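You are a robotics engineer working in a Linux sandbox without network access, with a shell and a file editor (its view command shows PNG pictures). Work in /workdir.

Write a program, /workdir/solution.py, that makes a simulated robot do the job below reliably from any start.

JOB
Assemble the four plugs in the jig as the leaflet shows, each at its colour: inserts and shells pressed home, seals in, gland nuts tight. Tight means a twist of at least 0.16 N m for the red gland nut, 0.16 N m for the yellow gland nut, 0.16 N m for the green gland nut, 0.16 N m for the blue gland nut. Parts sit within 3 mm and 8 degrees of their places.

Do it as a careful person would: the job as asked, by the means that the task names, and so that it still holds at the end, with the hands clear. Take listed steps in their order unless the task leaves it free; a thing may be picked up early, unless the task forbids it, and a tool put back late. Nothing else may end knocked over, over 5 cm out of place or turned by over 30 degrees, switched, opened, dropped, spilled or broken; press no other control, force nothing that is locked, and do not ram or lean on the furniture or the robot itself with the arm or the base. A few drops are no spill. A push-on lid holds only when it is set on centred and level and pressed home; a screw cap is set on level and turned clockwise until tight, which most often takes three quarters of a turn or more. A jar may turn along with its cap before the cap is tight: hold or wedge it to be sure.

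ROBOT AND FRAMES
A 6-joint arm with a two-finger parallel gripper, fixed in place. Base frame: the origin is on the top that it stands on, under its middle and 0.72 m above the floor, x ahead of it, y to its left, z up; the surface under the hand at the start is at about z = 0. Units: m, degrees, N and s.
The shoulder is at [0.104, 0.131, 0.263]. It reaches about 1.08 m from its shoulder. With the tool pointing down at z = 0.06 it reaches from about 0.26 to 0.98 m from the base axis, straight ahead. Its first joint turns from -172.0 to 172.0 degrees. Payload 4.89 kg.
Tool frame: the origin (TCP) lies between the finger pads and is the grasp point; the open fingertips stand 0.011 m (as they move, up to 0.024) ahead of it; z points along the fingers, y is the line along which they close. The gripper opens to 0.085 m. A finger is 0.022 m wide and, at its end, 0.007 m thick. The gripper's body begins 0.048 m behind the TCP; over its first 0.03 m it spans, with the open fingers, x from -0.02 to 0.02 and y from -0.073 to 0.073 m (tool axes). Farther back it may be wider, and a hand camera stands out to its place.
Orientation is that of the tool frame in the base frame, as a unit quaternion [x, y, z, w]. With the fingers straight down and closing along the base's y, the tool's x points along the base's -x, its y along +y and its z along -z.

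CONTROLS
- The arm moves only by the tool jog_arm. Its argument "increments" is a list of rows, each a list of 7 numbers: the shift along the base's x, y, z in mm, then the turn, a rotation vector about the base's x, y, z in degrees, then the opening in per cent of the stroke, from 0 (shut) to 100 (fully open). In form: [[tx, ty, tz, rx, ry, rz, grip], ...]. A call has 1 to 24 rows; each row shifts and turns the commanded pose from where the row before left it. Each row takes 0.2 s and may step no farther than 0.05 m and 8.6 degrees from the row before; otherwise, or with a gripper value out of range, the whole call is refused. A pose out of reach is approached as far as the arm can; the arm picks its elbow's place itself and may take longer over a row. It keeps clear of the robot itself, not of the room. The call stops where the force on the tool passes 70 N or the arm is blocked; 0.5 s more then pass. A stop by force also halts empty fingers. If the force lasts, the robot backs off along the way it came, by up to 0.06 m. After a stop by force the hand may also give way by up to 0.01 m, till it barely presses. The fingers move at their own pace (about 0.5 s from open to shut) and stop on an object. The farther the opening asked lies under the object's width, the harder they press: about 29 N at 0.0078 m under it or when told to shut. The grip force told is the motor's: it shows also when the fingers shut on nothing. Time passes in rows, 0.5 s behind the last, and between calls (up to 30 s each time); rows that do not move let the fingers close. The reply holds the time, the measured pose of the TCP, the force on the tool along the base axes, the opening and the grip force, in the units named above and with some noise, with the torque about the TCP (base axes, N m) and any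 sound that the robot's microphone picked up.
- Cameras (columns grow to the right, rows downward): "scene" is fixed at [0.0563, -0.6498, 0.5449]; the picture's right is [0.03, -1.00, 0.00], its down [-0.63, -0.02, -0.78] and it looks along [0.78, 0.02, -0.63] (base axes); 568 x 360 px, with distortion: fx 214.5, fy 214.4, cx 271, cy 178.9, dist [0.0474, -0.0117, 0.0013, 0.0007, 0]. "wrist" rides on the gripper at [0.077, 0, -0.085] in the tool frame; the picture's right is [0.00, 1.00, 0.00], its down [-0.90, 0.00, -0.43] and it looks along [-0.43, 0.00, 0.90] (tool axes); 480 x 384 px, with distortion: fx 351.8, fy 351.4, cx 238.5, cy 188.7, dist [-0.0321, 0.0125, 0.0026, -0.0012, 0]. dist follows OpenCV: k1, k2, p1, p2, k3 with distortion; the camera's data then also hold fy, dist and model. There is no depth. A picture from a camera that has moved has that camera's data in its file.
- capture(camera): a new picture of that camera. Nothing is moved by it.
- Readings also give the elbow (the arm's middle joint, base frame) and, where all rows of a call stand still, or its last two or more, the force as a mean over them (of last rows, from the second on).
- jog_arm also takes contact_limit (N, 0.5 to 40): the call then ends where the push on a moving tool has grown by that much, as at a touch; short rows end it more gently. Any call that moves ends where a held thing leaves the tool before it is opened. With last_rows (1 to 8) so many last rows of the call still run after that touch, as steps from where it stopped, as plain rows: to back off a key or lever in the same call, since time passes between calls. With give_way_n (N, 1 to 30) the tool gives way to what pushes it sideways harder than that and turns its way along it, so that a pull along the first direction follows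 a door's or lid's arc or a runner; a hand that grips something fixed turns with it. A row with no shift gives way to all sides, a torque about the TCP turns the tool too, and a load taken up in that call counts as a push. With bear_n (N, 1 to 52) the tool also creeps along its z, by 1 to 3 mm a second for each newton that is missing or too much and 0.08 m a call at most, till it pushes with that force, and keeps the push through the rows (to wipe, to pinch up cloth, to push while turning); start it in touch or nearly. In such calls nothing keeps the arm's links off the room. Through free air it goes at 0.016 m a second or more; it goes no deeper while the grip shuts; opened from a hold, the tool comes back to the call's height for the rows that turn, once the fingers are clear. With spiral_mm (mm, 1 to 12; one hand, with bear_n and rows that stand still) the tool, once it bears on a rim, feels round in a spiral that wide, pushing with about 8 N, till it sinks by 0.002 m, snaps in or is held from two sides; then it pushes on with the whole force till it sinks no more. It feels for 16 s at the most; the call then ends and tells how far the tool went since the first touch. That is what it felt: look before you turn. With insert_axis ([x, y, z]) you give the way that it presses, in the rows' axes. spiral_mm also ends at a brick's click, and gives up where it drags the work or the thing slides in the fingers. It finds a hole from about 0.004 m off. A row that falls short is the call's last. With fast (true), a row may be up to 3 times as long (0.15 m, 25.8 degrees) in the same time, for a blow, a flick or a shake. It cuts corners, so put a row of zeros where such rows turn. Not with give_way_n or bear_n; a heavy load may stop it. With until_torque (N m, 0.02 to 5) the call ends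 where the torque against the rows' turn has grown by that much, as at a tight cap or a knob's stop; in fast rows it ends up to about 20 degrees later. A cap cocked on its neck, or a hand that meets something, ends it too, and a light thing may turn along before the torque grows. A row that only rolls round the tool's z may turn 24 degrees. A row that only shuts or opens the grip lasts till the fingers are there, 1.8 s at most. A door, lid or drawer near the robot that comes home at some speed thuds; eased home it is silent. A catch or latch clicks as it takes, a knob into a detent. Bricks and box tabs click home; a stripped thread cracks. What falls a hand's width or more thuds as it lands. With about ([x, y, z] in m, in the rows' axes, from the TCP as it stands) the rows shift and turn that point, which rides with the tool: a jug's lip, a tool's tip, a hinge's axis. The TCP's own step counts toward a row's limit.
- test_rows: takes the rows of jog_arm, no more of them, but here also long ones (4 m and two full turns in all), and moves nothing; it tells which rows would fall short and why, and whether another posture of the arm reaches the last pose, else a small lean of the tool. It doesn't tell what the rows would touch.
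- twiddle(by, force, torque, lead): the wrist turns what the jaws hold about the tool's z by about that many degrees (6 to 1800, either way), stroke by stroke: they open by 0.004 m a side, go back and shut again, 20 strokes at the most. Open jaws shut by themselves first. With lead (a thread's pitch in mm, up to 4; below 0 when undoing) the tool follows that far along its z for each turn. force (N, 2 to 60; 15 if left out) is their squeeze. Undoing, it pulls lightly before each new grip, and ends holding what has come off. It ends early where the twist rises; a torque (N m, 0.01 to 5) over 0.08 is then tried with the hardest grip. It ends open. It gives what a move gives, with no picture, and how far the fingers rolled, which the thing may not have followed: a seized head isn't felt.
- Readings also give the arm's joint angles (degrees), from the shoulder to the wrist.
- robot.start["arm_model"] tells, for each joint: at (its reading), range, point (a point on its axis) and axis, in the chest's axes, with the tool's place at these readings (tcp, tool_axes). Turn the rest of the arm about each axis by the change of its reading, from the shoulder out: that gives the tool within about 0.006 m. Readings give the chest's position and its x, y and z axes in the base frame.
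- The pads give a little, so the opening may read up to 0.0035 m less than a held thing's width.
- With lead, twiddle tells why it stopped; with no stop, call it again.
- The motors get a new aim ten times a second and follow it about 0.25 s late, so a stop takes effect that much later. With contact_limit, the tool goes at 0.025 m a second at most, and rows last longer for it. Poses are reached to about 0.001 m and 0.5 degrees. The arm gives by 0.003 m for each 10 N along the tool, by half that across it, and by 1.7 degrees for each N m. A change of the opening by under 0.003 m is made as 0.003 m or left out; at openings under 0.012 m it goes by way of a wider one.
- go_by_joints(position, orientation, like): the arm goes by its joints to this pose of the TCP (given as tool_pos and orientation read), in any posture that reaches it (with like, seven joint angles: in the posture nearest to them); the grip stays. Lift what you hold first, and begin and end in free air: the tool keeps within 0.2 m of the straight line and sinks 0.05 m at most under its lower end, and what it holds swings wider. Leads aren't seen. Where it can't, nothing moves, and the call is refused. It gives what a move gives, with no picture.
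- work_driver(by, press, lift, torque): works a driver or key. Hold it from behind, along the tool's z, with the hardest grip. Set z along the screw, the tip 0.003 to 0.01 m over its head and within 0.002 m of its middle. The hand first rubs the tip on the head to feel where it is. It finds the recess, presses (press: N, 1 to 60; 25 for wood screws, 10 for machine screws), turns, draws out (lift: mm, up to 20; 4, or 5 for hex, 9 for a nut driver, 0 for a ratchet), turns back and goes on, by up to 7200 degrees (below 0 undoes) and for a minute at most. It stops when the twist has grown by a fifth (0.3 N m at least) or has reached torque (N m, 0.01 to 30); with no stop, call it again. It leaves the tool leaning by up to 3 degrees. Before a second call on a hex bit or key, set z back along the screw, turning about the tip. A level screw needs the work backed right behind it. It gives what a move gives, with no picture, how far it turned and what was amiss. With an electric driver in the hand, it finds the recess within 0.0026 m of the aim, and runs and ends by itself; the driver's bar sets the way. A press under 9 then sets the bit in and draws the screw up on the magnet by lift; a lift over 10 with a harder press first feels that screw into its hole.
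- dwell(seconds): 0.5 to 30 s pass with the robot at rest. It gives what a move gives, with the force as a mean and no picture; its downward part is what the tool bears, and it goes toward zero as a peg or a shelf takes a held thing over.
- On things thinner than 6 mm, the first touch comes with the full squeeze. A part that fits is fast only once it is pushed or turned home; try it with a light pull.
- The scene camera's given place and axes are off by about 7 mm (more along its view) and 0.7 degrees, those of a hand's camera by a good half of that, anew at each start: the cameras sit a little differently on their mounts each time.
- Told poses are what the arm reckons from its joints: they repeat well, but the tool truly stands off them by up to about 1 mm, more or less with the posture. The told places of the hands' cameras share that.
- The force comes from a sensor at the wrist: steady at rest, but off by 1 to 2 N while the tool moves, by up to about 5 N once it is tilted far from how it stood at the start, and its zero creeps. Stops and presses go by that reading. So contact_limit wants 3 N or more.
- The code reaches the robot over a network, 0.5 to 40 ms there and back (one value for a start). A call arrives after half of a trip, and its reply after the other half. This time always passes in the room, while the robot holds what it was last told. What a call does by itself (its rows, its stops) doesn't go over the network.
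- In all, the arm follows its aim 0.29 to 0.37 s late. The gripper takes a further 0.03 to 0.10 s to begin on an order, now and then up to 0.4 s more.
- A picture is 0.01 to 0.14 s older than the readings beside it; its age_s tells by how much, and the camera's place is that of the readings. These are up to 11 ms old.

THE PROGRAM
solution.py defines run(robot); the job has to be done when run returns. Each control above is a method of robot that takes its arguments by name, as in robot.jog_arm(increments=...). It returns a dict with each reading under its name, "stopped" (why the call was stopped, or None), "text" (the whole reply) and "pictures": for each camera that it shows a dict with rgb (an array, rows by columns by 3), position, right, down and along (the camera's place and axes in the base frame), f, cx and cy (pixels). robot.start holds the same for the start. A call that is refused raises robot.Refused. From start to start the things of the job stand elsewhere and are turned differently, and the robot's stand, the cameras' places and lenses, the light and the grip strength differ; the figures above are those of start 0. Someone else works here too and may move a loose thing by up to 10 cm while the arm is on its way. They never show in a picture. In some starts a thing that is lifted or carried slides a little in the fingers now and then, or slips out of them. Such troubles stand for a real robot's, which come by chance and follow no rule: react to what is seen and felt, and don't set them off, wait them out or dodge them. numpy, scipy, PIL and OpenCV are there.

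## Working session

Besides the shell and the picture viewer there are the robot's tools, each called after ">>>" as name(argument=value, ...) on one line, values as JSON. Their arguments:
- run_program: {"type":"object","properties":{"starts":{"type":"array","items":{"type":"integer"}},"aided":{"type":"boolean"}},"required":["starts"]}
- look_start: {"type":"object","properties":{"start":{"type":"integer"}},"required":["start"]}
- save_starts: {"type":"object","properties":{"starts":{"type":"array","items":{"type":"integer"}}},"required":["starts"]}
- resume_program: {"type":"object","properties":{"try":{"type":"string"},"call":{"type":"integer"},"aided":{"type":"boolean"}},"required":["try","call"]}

Start 0 reads:
time: 0.0
tool_pos: [0.6425, -0.0563, 0.261]
orientation: [-0.001, 1.0, 0.0, 0.0]
force: [0.0, 0.0, 0.0]
wrist_torque: [0.0, 0.0, 0.0]
opening: 0.0853
grasp_force: 0.0
joint angles: [-18.8, 15.8, 0.0, 99.7, 115.5, 90.0, -18.8]
elbow: [0.1721, -0.0311, 0.6721]
chest position: [-0.0, 0.0001, 0.263]
chest axes: [[1.0, 0.0, 0.0], [0.0, 1.0, 0.0], [0.0, 0.0, 1.0]]
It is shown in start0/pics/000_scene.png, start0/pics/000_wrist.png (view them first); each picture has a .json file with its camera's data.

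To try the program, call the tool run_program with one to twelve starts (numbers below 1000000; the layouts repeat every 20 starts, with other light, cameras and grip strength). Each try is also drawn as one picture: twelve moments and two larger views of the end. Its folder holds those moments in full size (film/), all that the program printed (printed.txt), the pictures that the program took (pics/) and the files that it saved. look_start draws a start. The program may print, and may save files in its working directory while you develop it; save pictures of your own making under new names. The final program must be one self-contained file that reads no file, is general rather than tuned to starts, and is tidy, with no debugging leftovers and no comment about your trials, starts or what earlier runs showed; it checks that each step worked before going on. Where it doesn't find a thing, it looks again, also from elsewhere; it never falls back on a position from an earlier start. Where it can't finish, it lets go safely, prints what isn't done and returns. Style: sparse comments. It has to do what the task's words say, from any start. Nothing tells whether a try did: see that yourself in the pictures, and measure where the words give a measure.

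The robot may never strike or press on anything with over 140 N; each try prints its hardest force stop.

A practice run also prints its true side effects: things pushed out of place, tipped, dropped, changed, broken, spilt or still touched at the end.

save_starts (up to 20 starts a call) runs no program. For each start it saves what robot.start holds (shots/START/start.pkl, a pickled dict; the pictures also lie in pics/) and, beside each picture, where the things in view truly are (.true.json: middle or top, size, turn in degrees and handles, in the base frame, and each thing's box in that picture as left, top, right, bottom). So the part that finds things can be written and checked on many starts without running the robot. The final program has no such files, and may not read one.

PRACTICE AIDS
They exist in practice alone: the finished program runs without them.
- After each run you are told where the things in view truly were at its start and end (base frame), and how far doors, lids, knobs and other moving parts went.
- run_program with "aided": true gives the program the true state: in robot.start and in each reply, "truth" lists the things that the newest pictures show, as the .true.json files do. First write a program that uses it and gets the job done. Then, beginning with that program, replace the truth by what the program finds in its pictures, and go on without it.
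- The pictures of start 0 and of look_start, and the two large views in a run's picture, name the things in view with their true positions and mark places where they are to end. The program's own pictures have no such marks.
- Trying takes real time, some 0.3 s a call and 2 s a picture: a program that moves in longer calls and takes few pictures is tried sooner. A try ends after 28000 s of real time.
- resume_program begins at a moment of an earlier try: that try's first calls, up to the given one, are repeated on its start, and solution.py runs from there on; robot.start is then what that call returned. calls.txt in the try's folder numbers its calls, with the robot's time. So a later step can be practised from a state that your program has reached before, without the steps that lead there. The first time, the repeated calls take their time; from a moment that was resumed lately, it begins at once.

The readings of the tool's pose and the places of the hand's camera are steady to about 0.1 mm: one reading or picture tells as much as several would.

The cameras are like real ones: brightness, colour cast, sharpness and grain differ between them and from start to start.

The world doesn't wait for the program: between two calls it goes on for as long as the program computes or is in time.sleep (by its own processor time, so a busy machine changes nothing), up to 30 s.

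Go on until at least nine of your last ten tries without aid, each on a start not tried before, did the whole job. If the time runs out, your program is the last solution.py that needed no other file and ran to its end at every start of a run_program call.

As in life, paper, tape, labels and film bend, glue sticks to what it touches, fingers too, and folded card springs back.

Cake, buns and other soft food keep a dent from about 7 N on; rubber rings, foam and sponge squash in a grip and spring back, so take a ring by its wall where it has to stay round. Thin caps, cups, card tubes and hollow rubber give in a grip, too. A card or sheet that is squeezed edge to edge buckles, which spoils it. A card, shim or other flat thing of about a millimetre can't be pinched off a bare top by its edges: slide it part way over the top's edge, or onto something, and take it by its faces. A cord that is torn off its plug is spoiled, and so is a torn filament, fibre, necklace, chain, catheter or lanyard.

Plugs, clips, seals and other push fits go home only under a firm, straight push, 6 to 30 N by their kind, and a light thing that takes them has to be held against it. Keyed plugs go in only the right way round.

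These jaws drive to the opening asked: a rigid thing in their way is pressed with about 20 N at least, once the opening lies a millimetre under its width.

```bash
cd /workdir; ls -laR . | head -50; cat start0/pics/*.json; nproc; free -g; python3 -c "import cv2,scipy,numpy;print(cv2.__version__,scipy.__version__,numpy.__version__)"; pip list 2>/dev/null
```

```text
.:
total 16
drwxr-xr-x  4 agent agent 4096 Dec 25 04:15 .
drwxr-xr-x 22 root  root  4096 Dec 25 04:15 ..
drwxr-xr-x  2 agent agent 4096 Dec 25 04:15 pics
drwxr-xr-x  3 agent agent 4096 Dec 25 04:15 start0

./pics:
total 8
drwxr-xr-x 2 agent agent 4096 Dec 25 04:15 .
drwxr-xr-x 4 agent agent 4096 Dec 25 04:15 ..

./start0:
total 12
drwxr-xr-x 3 agent agent 4096 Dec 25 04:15 .
drwxr-xr-x 4 agent agent 4096 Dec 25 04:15 ..
drwxr-xr-x 2 agent agent 4096 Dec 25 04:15 pics

./start0/pics:
total 540
drwxr-xr-x 2 agent agent   4096 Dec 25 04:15 .
drwxr-xr-x 3 agent agent   4096 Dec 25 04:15 ..
-rw-r--r-- 1 agent agent    277 Jan  1  1970 000_scene.json
-rw-r--r-- 1 agent agent 288290 Jan  1  1970 000_scene.png
-rw-r--r-- 1 agent agent    273 Jan  1  1970 000_wrist.json
-rw-r--r-- 1 agent agent 244572 Jan  1  1970 000_wrist.png
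{"position": [0.0563, -0.6498, 0.5449], "right": [0.0304, -0.9995, 0.0], "down": [-0.6293, -0.0191, -0.7769], "along": [0.7766, 0.0236, -0.6296], "f": 214.5, "cx": 271.0, "cy": 178.9, "fy": 214.4, "dist": [0.0474, -0.0117, 0.0013, 0.0007, 0], "model": "radial", "age_s": 0.028}{"position": [0.5662, -0.0573, 0.3455], "right": [-0.0001, 1.0, 0.0008], "down": [0.9033, -0.0002, 0.429], "along": [0.429, 0.0007, -0.9033], "f": 351.8, "cx": 238.5, "cy": 188.7, "fy": 351.4, "dist": [-0.0321, 0.0125, 0.0026, -0.0012, 0], "model": "radial", "age_s": 0.04}2
               total        used        free      shared  buff/cache   available
Mem:               3           0           3           0           0           3
Swap:              0           0           0
4.12.0 1.16.1 2.3.5
```

View /workdir/start0/pics/000_scene.png

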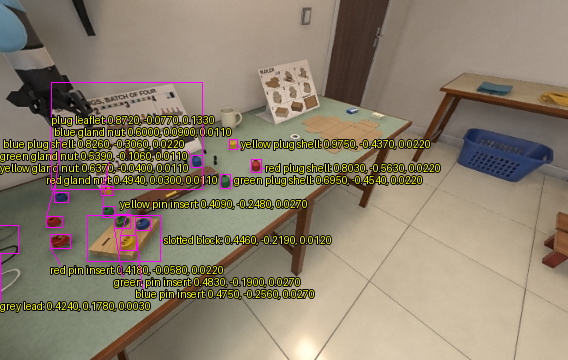

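View /workdir/start0/pics/000_wrist.png

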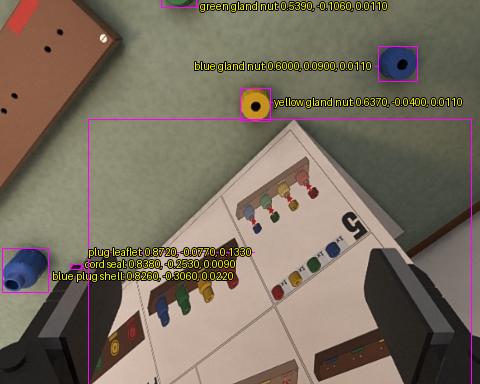

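>>> save_starts(starts=[0,1,2,3,4,5,6,7,8,9,10,11,12,13,14,15,16,17,18,19])

```text
shots/0: start.pkl, pics/000_scene.true.json, pics/000_wrist.true.json
shots/1: start.pkl, pics/000_scene.true.json, pics/000_wrist.true.json
shots/2: start.pkl, pics/000_scene.true.json, pics/000_wrist.true.json
shots/3: start.pkl, pics/000_scene.true.json, pics/000_wrist.true.json
shots/4: start.pkl, pics/000_scene.true.json, pics/000_wrist.true.json
shots/5: start.pkl, pics/000_scene.true.json, pics/000_wrist.true.json
shots/6: start.pkl, pics/000_scene.true.json, pics/000_wrist.true.json
shots/7: start.pkl, pics/000_scene.true.json, pics/000_wrist.true.json
shots/8: start.pkl, pics/000_scene.true.json, pics/000_wrist.true.json
shots/9: start.pkl, pics/000_scene.true.json, pics/000_wrist.true.json
shots/10: start.pkl, pics/000_scene.true.json, pics/000_wrist.true.json
shots/11: start.pkl, pics/000_scene.true.json, pics/000_wrist.true.json
shots/12: start.pkl, pics/000_scene.true.json, pics/000_wrist.true.json
shots/13: start.pkl, pics/000_scene.true.json, pics/000_wrist.true.json
shots/14: start.pkl, pics/000_scene.true.json, pics/000_wrist.true.json
shots/15: start.pkl, pics/000_scene.true.json, pics/000_wrist.true.json
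shots/16: start.pkl, pics/000_scene.true.json, pics/000_wrist.true.json
shots/17: start.pkl, pics/000_scene.true.json, pics/000_wrist.true.json
shots/18: start.pkl, pics/000_scene.true.json, pics/000_wrist.true.json
shots/19: start.pkl, pics/000_scene.true.json, pics/000_wrist.true.json
```

>>> look_start(start=1)

```text
time: 0.0
tool_pos: [0.4403, 0.0283, 0.316]
orientation: [0.0, 1.0, 0.0, 0.0]
force: [0.0, 0.0, 0.0]
wrist_torque: [0.0, 0.0, 0.0]
opening: 0.0853
grasp_force: 0.1
joint angles: [-16.3, -16.2, 0.0, 123.0, 106.8, 90.0, -16.3]
elbow: [-0.0521, 0.0399, 0.671]
chest position: [-0.0, 0.0, 0.2629]
chest axes: [[1.0, 0.0, 0.0], [0.0, 1.0, 0.0], [0.0, 0.0, 1.0]]
pictures: runs/002_start1/pics/000_scene.png, runs/002_start1/pics/000_wrist.png
```

```bash
cd /workdir; python3 -c "
import json,pickle
for s in (0,1):
  for c in ('scene','wrist'):
    d=json.load(open(f'shots/{s}/pics/000_{c}.true.json'))
    print(s,c)
    for t in (d if isinstance(d,list) else d.items()): print('  ',t)
d=pickle.load(open('shots/0/start.pkl','rb'))
for k,v in d.items():
  if k!='pictures': print(k,v)
print({k:{a:b for a,b in v.items() if a!='rgb'} for k,v in d['pictures'].items()})
"
```

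```text
0 scene
   ('time_s', 0.0)
   ('things', [{'name': 'cord seal', 'centre': [0.838, -0.253, 0.009], 'size': [0.013, 0.013, 0.018], 'yaw': -131.0, 'tilt': 0, 'foot_top_z': [0.0, 0.018]}, {'name': 'red pin insert', 'centre': [0.418, -0.058, 0.022], 'size': [0.037, 0.037, 0.044], 'yaw': -82.0, 'tilt': 0, 'foot_top_z': [0.0, 0.044], 'box': [50, 234, 70, 248]}, {'name': 'red plug shell', 'centre': [0.803, -0.563, 0.022], 'size': [0.038, 0.038, 0.044], 'yaw': 108.0, 'tilt': 0, 'foot_top_z': [0.0, 0.044], 'box': [251, 159, 261, 172]}, {'name': 'red gland nut', 'centre': [0.494, 0.03, 0.011], 'size': [0.028, 0.028, 0.022], 'yaw': 43.0, 'tilt': 0, 'foot_top_z': [0.0, 0.022], 'box': [46, 216, 62, 227]}, {'name': 'yellow pin insert', 'centre': [0.409, -0.248, 0.027], 'size': [0.037, 0.037, 0.044], 'yaw': -7.0, 'tilt': 0, 'foot_top_z': [0.005, 0.049], 'box': [120, 235, 136, 250]}, {'name': 'yellow plug shell', 'centre': [0.975, -0.437, 0.022], 'size': [0.038, 0.038, 0.044], 'yaw': -49.0, 'tilt': 0, 'foot_top_z': [0.0, 0.044], 'box': [229, 139, 237, 149]}, {'name': 'yellow gland nut', 'centre': [0.637, -0.04, 0.011], 'size': [0.028, 0.028, 0.022], 'yaw': -178.0, 'tilt': 0, 'foot_top_z': [0.0, 0.022], 'box': [101, 186, 113, 195]}, {'name': 'green pin insert', 'centre': [0.483, -0.19, 0.027], 'size': [0.037, 0.037, 0.044], 'yaw': -7.0, 'tilt': 0, 'foot_top_z': [0.005, 0.049], 'box': [114, 214, 130, 228]}, {'name': 'green plug shell', 'centre': [0.695, -0.454, 0.022], 'size': [0.038, 0.038, 0.044], 'yaw': 45.0, 'tilt': 0, 'foot_top_z': [0.0, 0.044], 'box': [220, 174, 230, 188]}, {'name': 'green gland nut', 'centre': [0.539, -0.106, 0.011], 'size': [0.028, 0.028, 0.022], 'yaw': 154.0, 'tilt': 0, 'foot_top_z': [0.0, 0.022], 'box': [102, 206, 114, 217]}, {'name': 'blue pin insert', 'centre':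 [0.475, -0.256, 0.027], 'size': [0.037, 0.037, 0.044], 'yaw': -7.0, 'tilt': 0, 'foot_top_z': [0.005, 0.049], 'box': [135, 217, 150, 230]}, {'name': 'blue plug shell', 'centre': [0.826, -0.306, 0.022], 'size': [0.038, 0.038, 0.044], 'yaw': -145.0, 'tilt': 0, 'foot_top_z': [0.0, 0.044], 'box': [191, 155, 202, 167]}, {'name': 'blue gland nut', 'centre': [0.6, 0.09, 0.011], 'size': [0.028, 0.028, 0.022], 'yaw': -105.0, 'tilt': 0, 'foot_top_z': [0.0, 0.022], 'box': [54, 192, 68, 202]}, {'name': 'plug leaflet', 'centre': [0.872, -0.077, 0.133], 'size': [0.42, 0.193, 0.265], 'yaw': -44.0, 'tilt': 0, 'foot_top_z': [0.0, 0.265], 'box': [51, 82, 202, 189]}, {'name': 'slotted block', 'centre': [0.446, -0.219, 0.012], 'size': [0.124, 0.124, 0.024], 'yaw': -7.0, 'tilt': 0, 'foot_top_z': [0.0, 0.024], 'box': [87, 215, 160, 261]}, {'name': 'grey lead', 'centre': [0.424, 0.178, 0.003], 'corners': [[0.347, 0.217, 0.008], [0.459, 0.122, 0.002], [0.484, 0.145, 0.002], [0.384, 0.253, 0.007]], 'top_z': 0.008, 'box': [-26, 225, 18, 253]}])
0 wrist
   ('time_s', 0.0)
   ('things', [{'name': 'cord seal', 'centre': [0.838, -0.253, 0.009], 'size': [0.013, 0.013, 0.018], 'yaw': -131.0, 'tilt': 0, 'foot_top_z': [0.0, 0.018], 'box': [70, 264, 81, 269]}, {'name': 'red pin insert', 'centre': [0.418, -0.058, 0.022], 'size': [0.037, 0.037, 0.044], 'yaw': -82.0, 'tilt': 0, 'foot_top_z': [0.0, 0.044]}, {'name': 'red plug shell', 'centre': [0.803, -0.563, 0.022], 'size': [0.038, 0.038, 0.044], 'yaw': 108.0, 'tilt': 0, 'foot_top_z': [0.0, 0.044]}, {'name': 'red gland nut', 'centre': [0.494, 0.03, 0.011], 'size': [0.028, 0.028, 0.022], 'yaw': 43.0, 'tilt': 0, 'foot_top_z': [0.0, 0.022]}, {'name': 'yellow pin insert', 'centre': [0.409, -0.248, 0.027], 'size': [0.037, 0.037, 0.044], 'yaw': -7.0, 'tilt': 0, 'foot_top_z':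 [0.005, 0.049]}, {'name': 'yellow plug shell', 'centre': [0.975, -0.437, 0.022], 'size': [0.038, 0.038, 0.044], 'yaw': -49.0, 'tilt': 0, 'foot_top_z': [0.0, 0.044]}, {'name': 'yellow gland nut', 'centre': [0.637, -0.04, 0.011], 'size': [0.028, 0.028, 0.022], 'yaw': -178.0, 'tilt': 0, 'foot_top_z': [0.0, 0.022], 'box': [240, 88, 270, 121]}, {'name': 'green pin insert', 'centre': [0.483, -0.19, 0.027], 'size': [0.037, 0.037, 0.044], 'yaw': -7.0, 'tilt': 0, 'foot_top_z': [0.005, 0.049]}, {'name': 'green plug shell', 'centre': [0.695, -0.454, 0.022], 'size': [0.038, 0.038, 0.044], 'yaw': 45.0, 'tilt': 0, 'foot_top_z': [0.0, 0.044]}, {'name': 'green gland nut', 'centre': [0.539, -0.106, 0.011], 'size': [0.028, 0.028, 0.022], 'yaw': 154.0, 'tilt': 0, 'foot_top_z': [0.0, 0.022], 'box': [161, -8, 196, 7]}, {'name': 'blue pin insert', 'centre': [0.475, -0.256, 0.027], 'size': [0.037, 0.037, 0.044], 'yaw': -7.0, 'tilt': 0, 'foot_top_z': [0.005, 0.049]}, {'name': 'blue plug shell', 'centre': [0.826, -0.306, 0.022], 'size': [0.038, 0.038, 0.044], 'yaw': -145.0, 'tilt': 0, 'foot_top_z': [0.0, 0.044], 'box': [2, 248, 48, 292]}, {'name': 'blue gland nut', 'centre': [0.6, 0.09, 0.011], 'size': [0.028, 0.028, 0.022], 'yaw': -105.0, 'tilt': 0, 'foot_top_z': [0.0, 0.022], 'box': [378, 46, 417, 81]}, {'name': 'plug leaflet', 'centre': [0.872, -0.077, 0.133], 'size': [0.42, 0.193, 0.265], 'yaw': -44.0, 'tilt': 0, 'foot_top_z': [0.0, 0.265], 'box': [88, 119, 471, 387]}, {'name': 'slotted block', 'centre': [0.446, -0.219, 0.012], 'size': [0.124, 0.124, 0.024], 'yaw': -7.0, 'tilt': 0, 'foot_top_z': [0.0, 0.024]}, {'name': 'grey lead', 'centre': [0.424, 0.178, 0.003], 'corners': [[0.347, 0.217, 0.008], [0.459, 0.122, 0.002], [0.484, 0.145, 0.002], [0.384, 0.253, 0.007]], 'top_z': 0.008}])
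1 scene
   ('time_s', 0.0)
   ('things', [{'name': 'cord seal', 'centre': [0.258, -0.25, 0.009], 'size': [0.013, 0.013, 0.018], 'yaw': 133.0, 'tilt': 0, 'foot_top_z': [0.0, 0.018], 'box': [331, 204, 335, 211]}, {'name': 'red pin insert', 'centre': [0.867, -0.281, 0.019], 'size': [0.037, 0.037, 0.044], 'yaw': -94.0, 'tilt': 142, 'foot_top_z': [-0.009, 0.048], 'box': [161, 185, 172, 195]}, {'name': 'red plug shell', 'centre': [0.272, -0.111, 0.022], 'size': [0.038, 0.038, 0.044], 'yaw': -31.0, 'tilt': 0, 'foot_top_z': [0.0, 0.044], 'box': [326, 224, 341, 242]}, {'name': 'red gland nut', 'centre': [0.807, -0.452, 0.011], 'size': [0.028, 0.028, 0.022], 'yaw': 77.0, 'tilt': 0, 'foot_top_z': [0.0, 0.022], 'box': [195, 167, 202, 174]}, {'name': 'yellow pin insert', 'centre': [0.855, -0.131, 0.022], 'size': [0.037, 0.037, 0.044], 'yaw': -135.0, 'tilt': 0, 'foot_top_z': [0.0, 0.044], 'box': [142, 208, 155, 221]}, {'name': 'yellow plug shell', 'centre': [0.144, -0.308, 0.022], 'size': [0.038, 0.038, 0.044], 'yaw': -95.0, 'tilt': 0, 'foot_top_z': [0.0, 0.044], 'box': [358, 190, 370, 205]}, {'name': 'yellow gland nut', 'centre': [0.649, -0.307, 0.011], 'size': [0.028, 0.028, 0.022], 'yaw': 153.0, 'tilt': 0, 'foot_top_z': [0.0, 0.022], 'box': [223, 187, 230, 195]}, {'name': 'green pin insert', 'centre': [0.708, -0.302, 0.026], 'size': [0.037, 0.037, 0.044], 'yaw': -175.0, 'tilt': 6, 'foot_top_z': [0.003, 0.05], 'box': [205, 182, 215, 190]}, {'name': 'green plug shell', 'centre': [0.213, -0.196, 0.022], 'size': [0.038, 0.038, 0.044], 'yaw': -165.0, 'tilt': 0, 'foot_top_z': [0.0, 0.044], 'box': [342, 208, 356, 224]}, {'name': 'green gland nut', 'centre': [0.772, -0.355, 0.011], 'size': [0.028, 0.028, 0.022], 'yaw': -82.0, 'tilt': 0, 'foot_top_z': [0.0, 0.022], 'box': [195, 179, 203, 187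]}, {'name': 'blue pin insert', 'centre': [0.656, -0.17, 0.022], 'size': [0.037, 0.037, 0.044], 'yaw': -14.0, 'tilt': 0, 'foot_top_z': [0.0, 0.044], 'box': [207, 205, 218, 217]}, {'name': 'blue plug shell', 'centre': [0.264, -0.394, 0.022], 'size': [0.038, 0.038, 0.044], 'yaw': -177.0, 'tilt': 0, 'foot_top_z': [0.0, 0.044], 'box': [323, 176, 333, 189]}, {'name': 'blue gland nut', 'centre': [0.836, -0.351, 0.011], 'size': [0.028, 0.028, 0.022], 'yaw': 107.0, 'tilt': 0, 'foot_top_z': [0.0, 0.022], 'box': [179, 178, 187, 186]}])
1 wrist
   ('time_s', 0.0)
   ('things', [{'name': 'cord seal', 'centre': [0.258, -0.25, 0.009], 'size': [0.013, 0.013, 0.018], 'yaw': 133.0, 'tilt': 0, 'foot_top_z': [0.0, 0.018]}, {'name': 'red pin insert', 'centre': [0.867, -0.281, 0.019], 'size': [0.037, 0.037, 0.044], 'yaw': -94.0, 'tilt': 142, 'foot_top_z': [-0.009, 0.048]}, {'name': 'red plug shell', 'centre': [0.272, -0.111, 0.022], 'size': [0.038, 0.038, 0.044], 'yaw': -31.0, 'tilt': 0, 'foot_top_z': [0.0, 0.044]}, {'name': 'red gland nut', 'centre': [0.807, -0.452, 0.011], 'size': [0.028, 0.028, 0.022], 'yaw': 77.0, 'tilt': 0, 'foot_top_z': [0.0, 0.022]}, {'name': 'yellow pin insert', 'centre': [0.855, -0.131, 0.022], 'size': [0.037, 0.037, 0.044], 'yaw': -135.0, 'tilt': 0, 'foot_top_z': [0.0, 0.044], 'box': [126, 350, 150, 381]}, {'name': 'yellow plug shell', 'centre': [0.144, -0.308, 0.022], 'size': [0.038, 0.038, 0.044], 'yaw': -95.0, 'tilt': 0, 'foot_top_z': [0.0, 0.044]}, {'name': 'yellow gland nut', 'centre': [0.649, -0.307, 0.011], 'size': [0.028, 0.028, 0.022], 'yaw': 153.0, 'tilt': 0, 'foot_top_z': [0.0, 0.022], 'box': [-9, 242, 9, 267]}, {'name': 'green pin insert', 'centre': [0.708, -0.302, 0.026], 'size': [0.037, 0.037, 0.044], 'yaw': -175.0, 'tilt': 6, 'foot_top_z': [0.003, 0.05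], 'box': [-9, 285, 17, 314]}, {'name': 'green plug shell', 'centre': [0.213, -0.196, 0.022], 'size': [0.038, 0.038, 0.044], 'yaw': -165.0, 'tilt': 0, 'foot_top_z': [0.0, 0.044]}, {'name': 'green gland nut', 'centre': [0.772, -0.355, 0.011], 'size': [0.028, 0.028, 0.022], 'yaw': -82.0, 'tilt': 0, 'foot_top_z': [0.0, 0.022], 'box': [-9, 309, 1, 330]}, {'name': 'blue pin insert', 'centre': [0.656, -0.17, 0.022], 'size': [0.037, 0.037, 0.044], 'yaw': -14.0, 'tilt': 0, 'foot_top_z': [0.0, 0.044], 'box': [76, 249, 98, 267]}, {'name': 'blue plug shell', 'centre': [0.264, -0.394, 0.022], 'size': [0.038, 0.038, 0.044], 'yaw': -177.0, 'tilt': 0, 'foot_top_z': [0.0, 0.044]}, {'name': 'blue gland nut', 'centre': [0.836, -0.351, 0.011], 'size': [0.028, 0.028, 0.022], 'yaw': 107.0, 'tilt': 0, 'foot_top_z': [0.0, 0.022], 'box': [-9, 339, 10, 357]}])
stopped None
text time: 0.0
tool_pos: [0.6425, -0.0563, 0.261]
orientation: [-0.001, 1.0, 0.0, 0.0]
force: [0.0, 0.0, 0.0]
wrist_torque: [0.0, 0.0, 0.0]
opening: 0.0853
grasp_force: 0.0
joint angles: [-18.8, 15.8, 0.0, 99.7, 115.5, 90.0, -18.8]
elbow: [0.1721, -0.0311, 0.6721]
chest position: [-0.0, 0.0001, 0.263]
chest axes: [[1.0, 0.0, 0.0], [0.0, 1.0, 0.0], [0.0, 0.0, 1.0]]
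time 0.0
tool_pos [0.6425, -0.0563, 0.261]
orientation [-0.001, 1.0, 0.0, 0.0]
force [0.0, 0.0, 0.0]
wrist_torque [0.0, 0.0, 0.0]
opening 0.0853
grasp_force 0.0
joint angles [-18.8, 15.8, 0.0, 99.7, 115.5, 90.0, -18.8]
elbow [0.1721, -0.0311, 0.6721]
chest position [-0.0, 0.0001, 0.263]
chest axes [[1.0, 0.0, 0.0], [0.0, 1.0, 0.0], [0.0, 0.0, 1.0]]
arm_model {'at': [-18.76, 15.84, 0.0, 99.66, 115.47, 90.01, -18.81], 'range': [[-170.0, 170.0], [-95.0, 112.0], [0.0, 0.0], [2.0, 164.0], [-66.0, 273.0], [-170.0, 170.0], [-175.0, 175.0]], 'point': [[0.06, 0.0, 0.0], [0.1044, 0.1307, 0.0], [0.1044, 0.1307, 0.0], [0.1721, -0.0307, 0.4089], [0.5071, -0.1445, 0.2401], [0.5479, -0.0242, 0.2401], [0.6426, -0.0564, 0.1401]], 'axis': [[0.0, 0.0, 1.0], [0.3216, 0.9469, 0.0], [0.0, 0.0, 0.0], [0.3216, 0.9469, 0.0], [-0.3216, -0.9469, 0.0], [-0.9469, 0.3216, 0.0006], [-0.0006, 0.0, -1.0]], 'slides': [False, False, False, False, False, False, False], 'tcp': [0.6425, -0.0564, -0.002], 'tool_axes': [[-1.0, -0.0009, 0.0006], [-0.0009, 1.0, 0.0], [-0.0006, 0.0, -1.0]]}
{'scene': {'position': array([ 0.0563, -0.6498,  0.5449]), 'right': array([ 0.0304, -0.9995,  0.    ]), 'down': array([-0.6293, -0.0191, -0.7769]), 'along': array([ 0.7766,  0.0236, -0.6296]), 'f': 214.5, 'cx': 271.0, 'cy': 178.9, 'fy': 214.4, 'dist': array([ 0.0474, -0.0117,  0.0013,  0.0007,  0.    ]), 'model': 'radial', 'age_s': 0.028}, 'wrist': {'position': array([ 0.5662, -0.0573,  0.3455]), 'right': array([-1.e-04,  1.e+00,  8.e-04]), 'down': array([ 9.033e-01, -2.000e-04,  4.290e-01]), 'along': array([ 4.290e-01,  7.000e-04, -9.033e-01]), 'f': 351.8, 'cx': 238.5, 'cy': 188.7, 'fy': 351.4, 'dist': array([-0.0321,  0.0125,  0.0026, -0.0012,  0.    ]), 'model': 'radial', 'age_s': 0.04}}
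```

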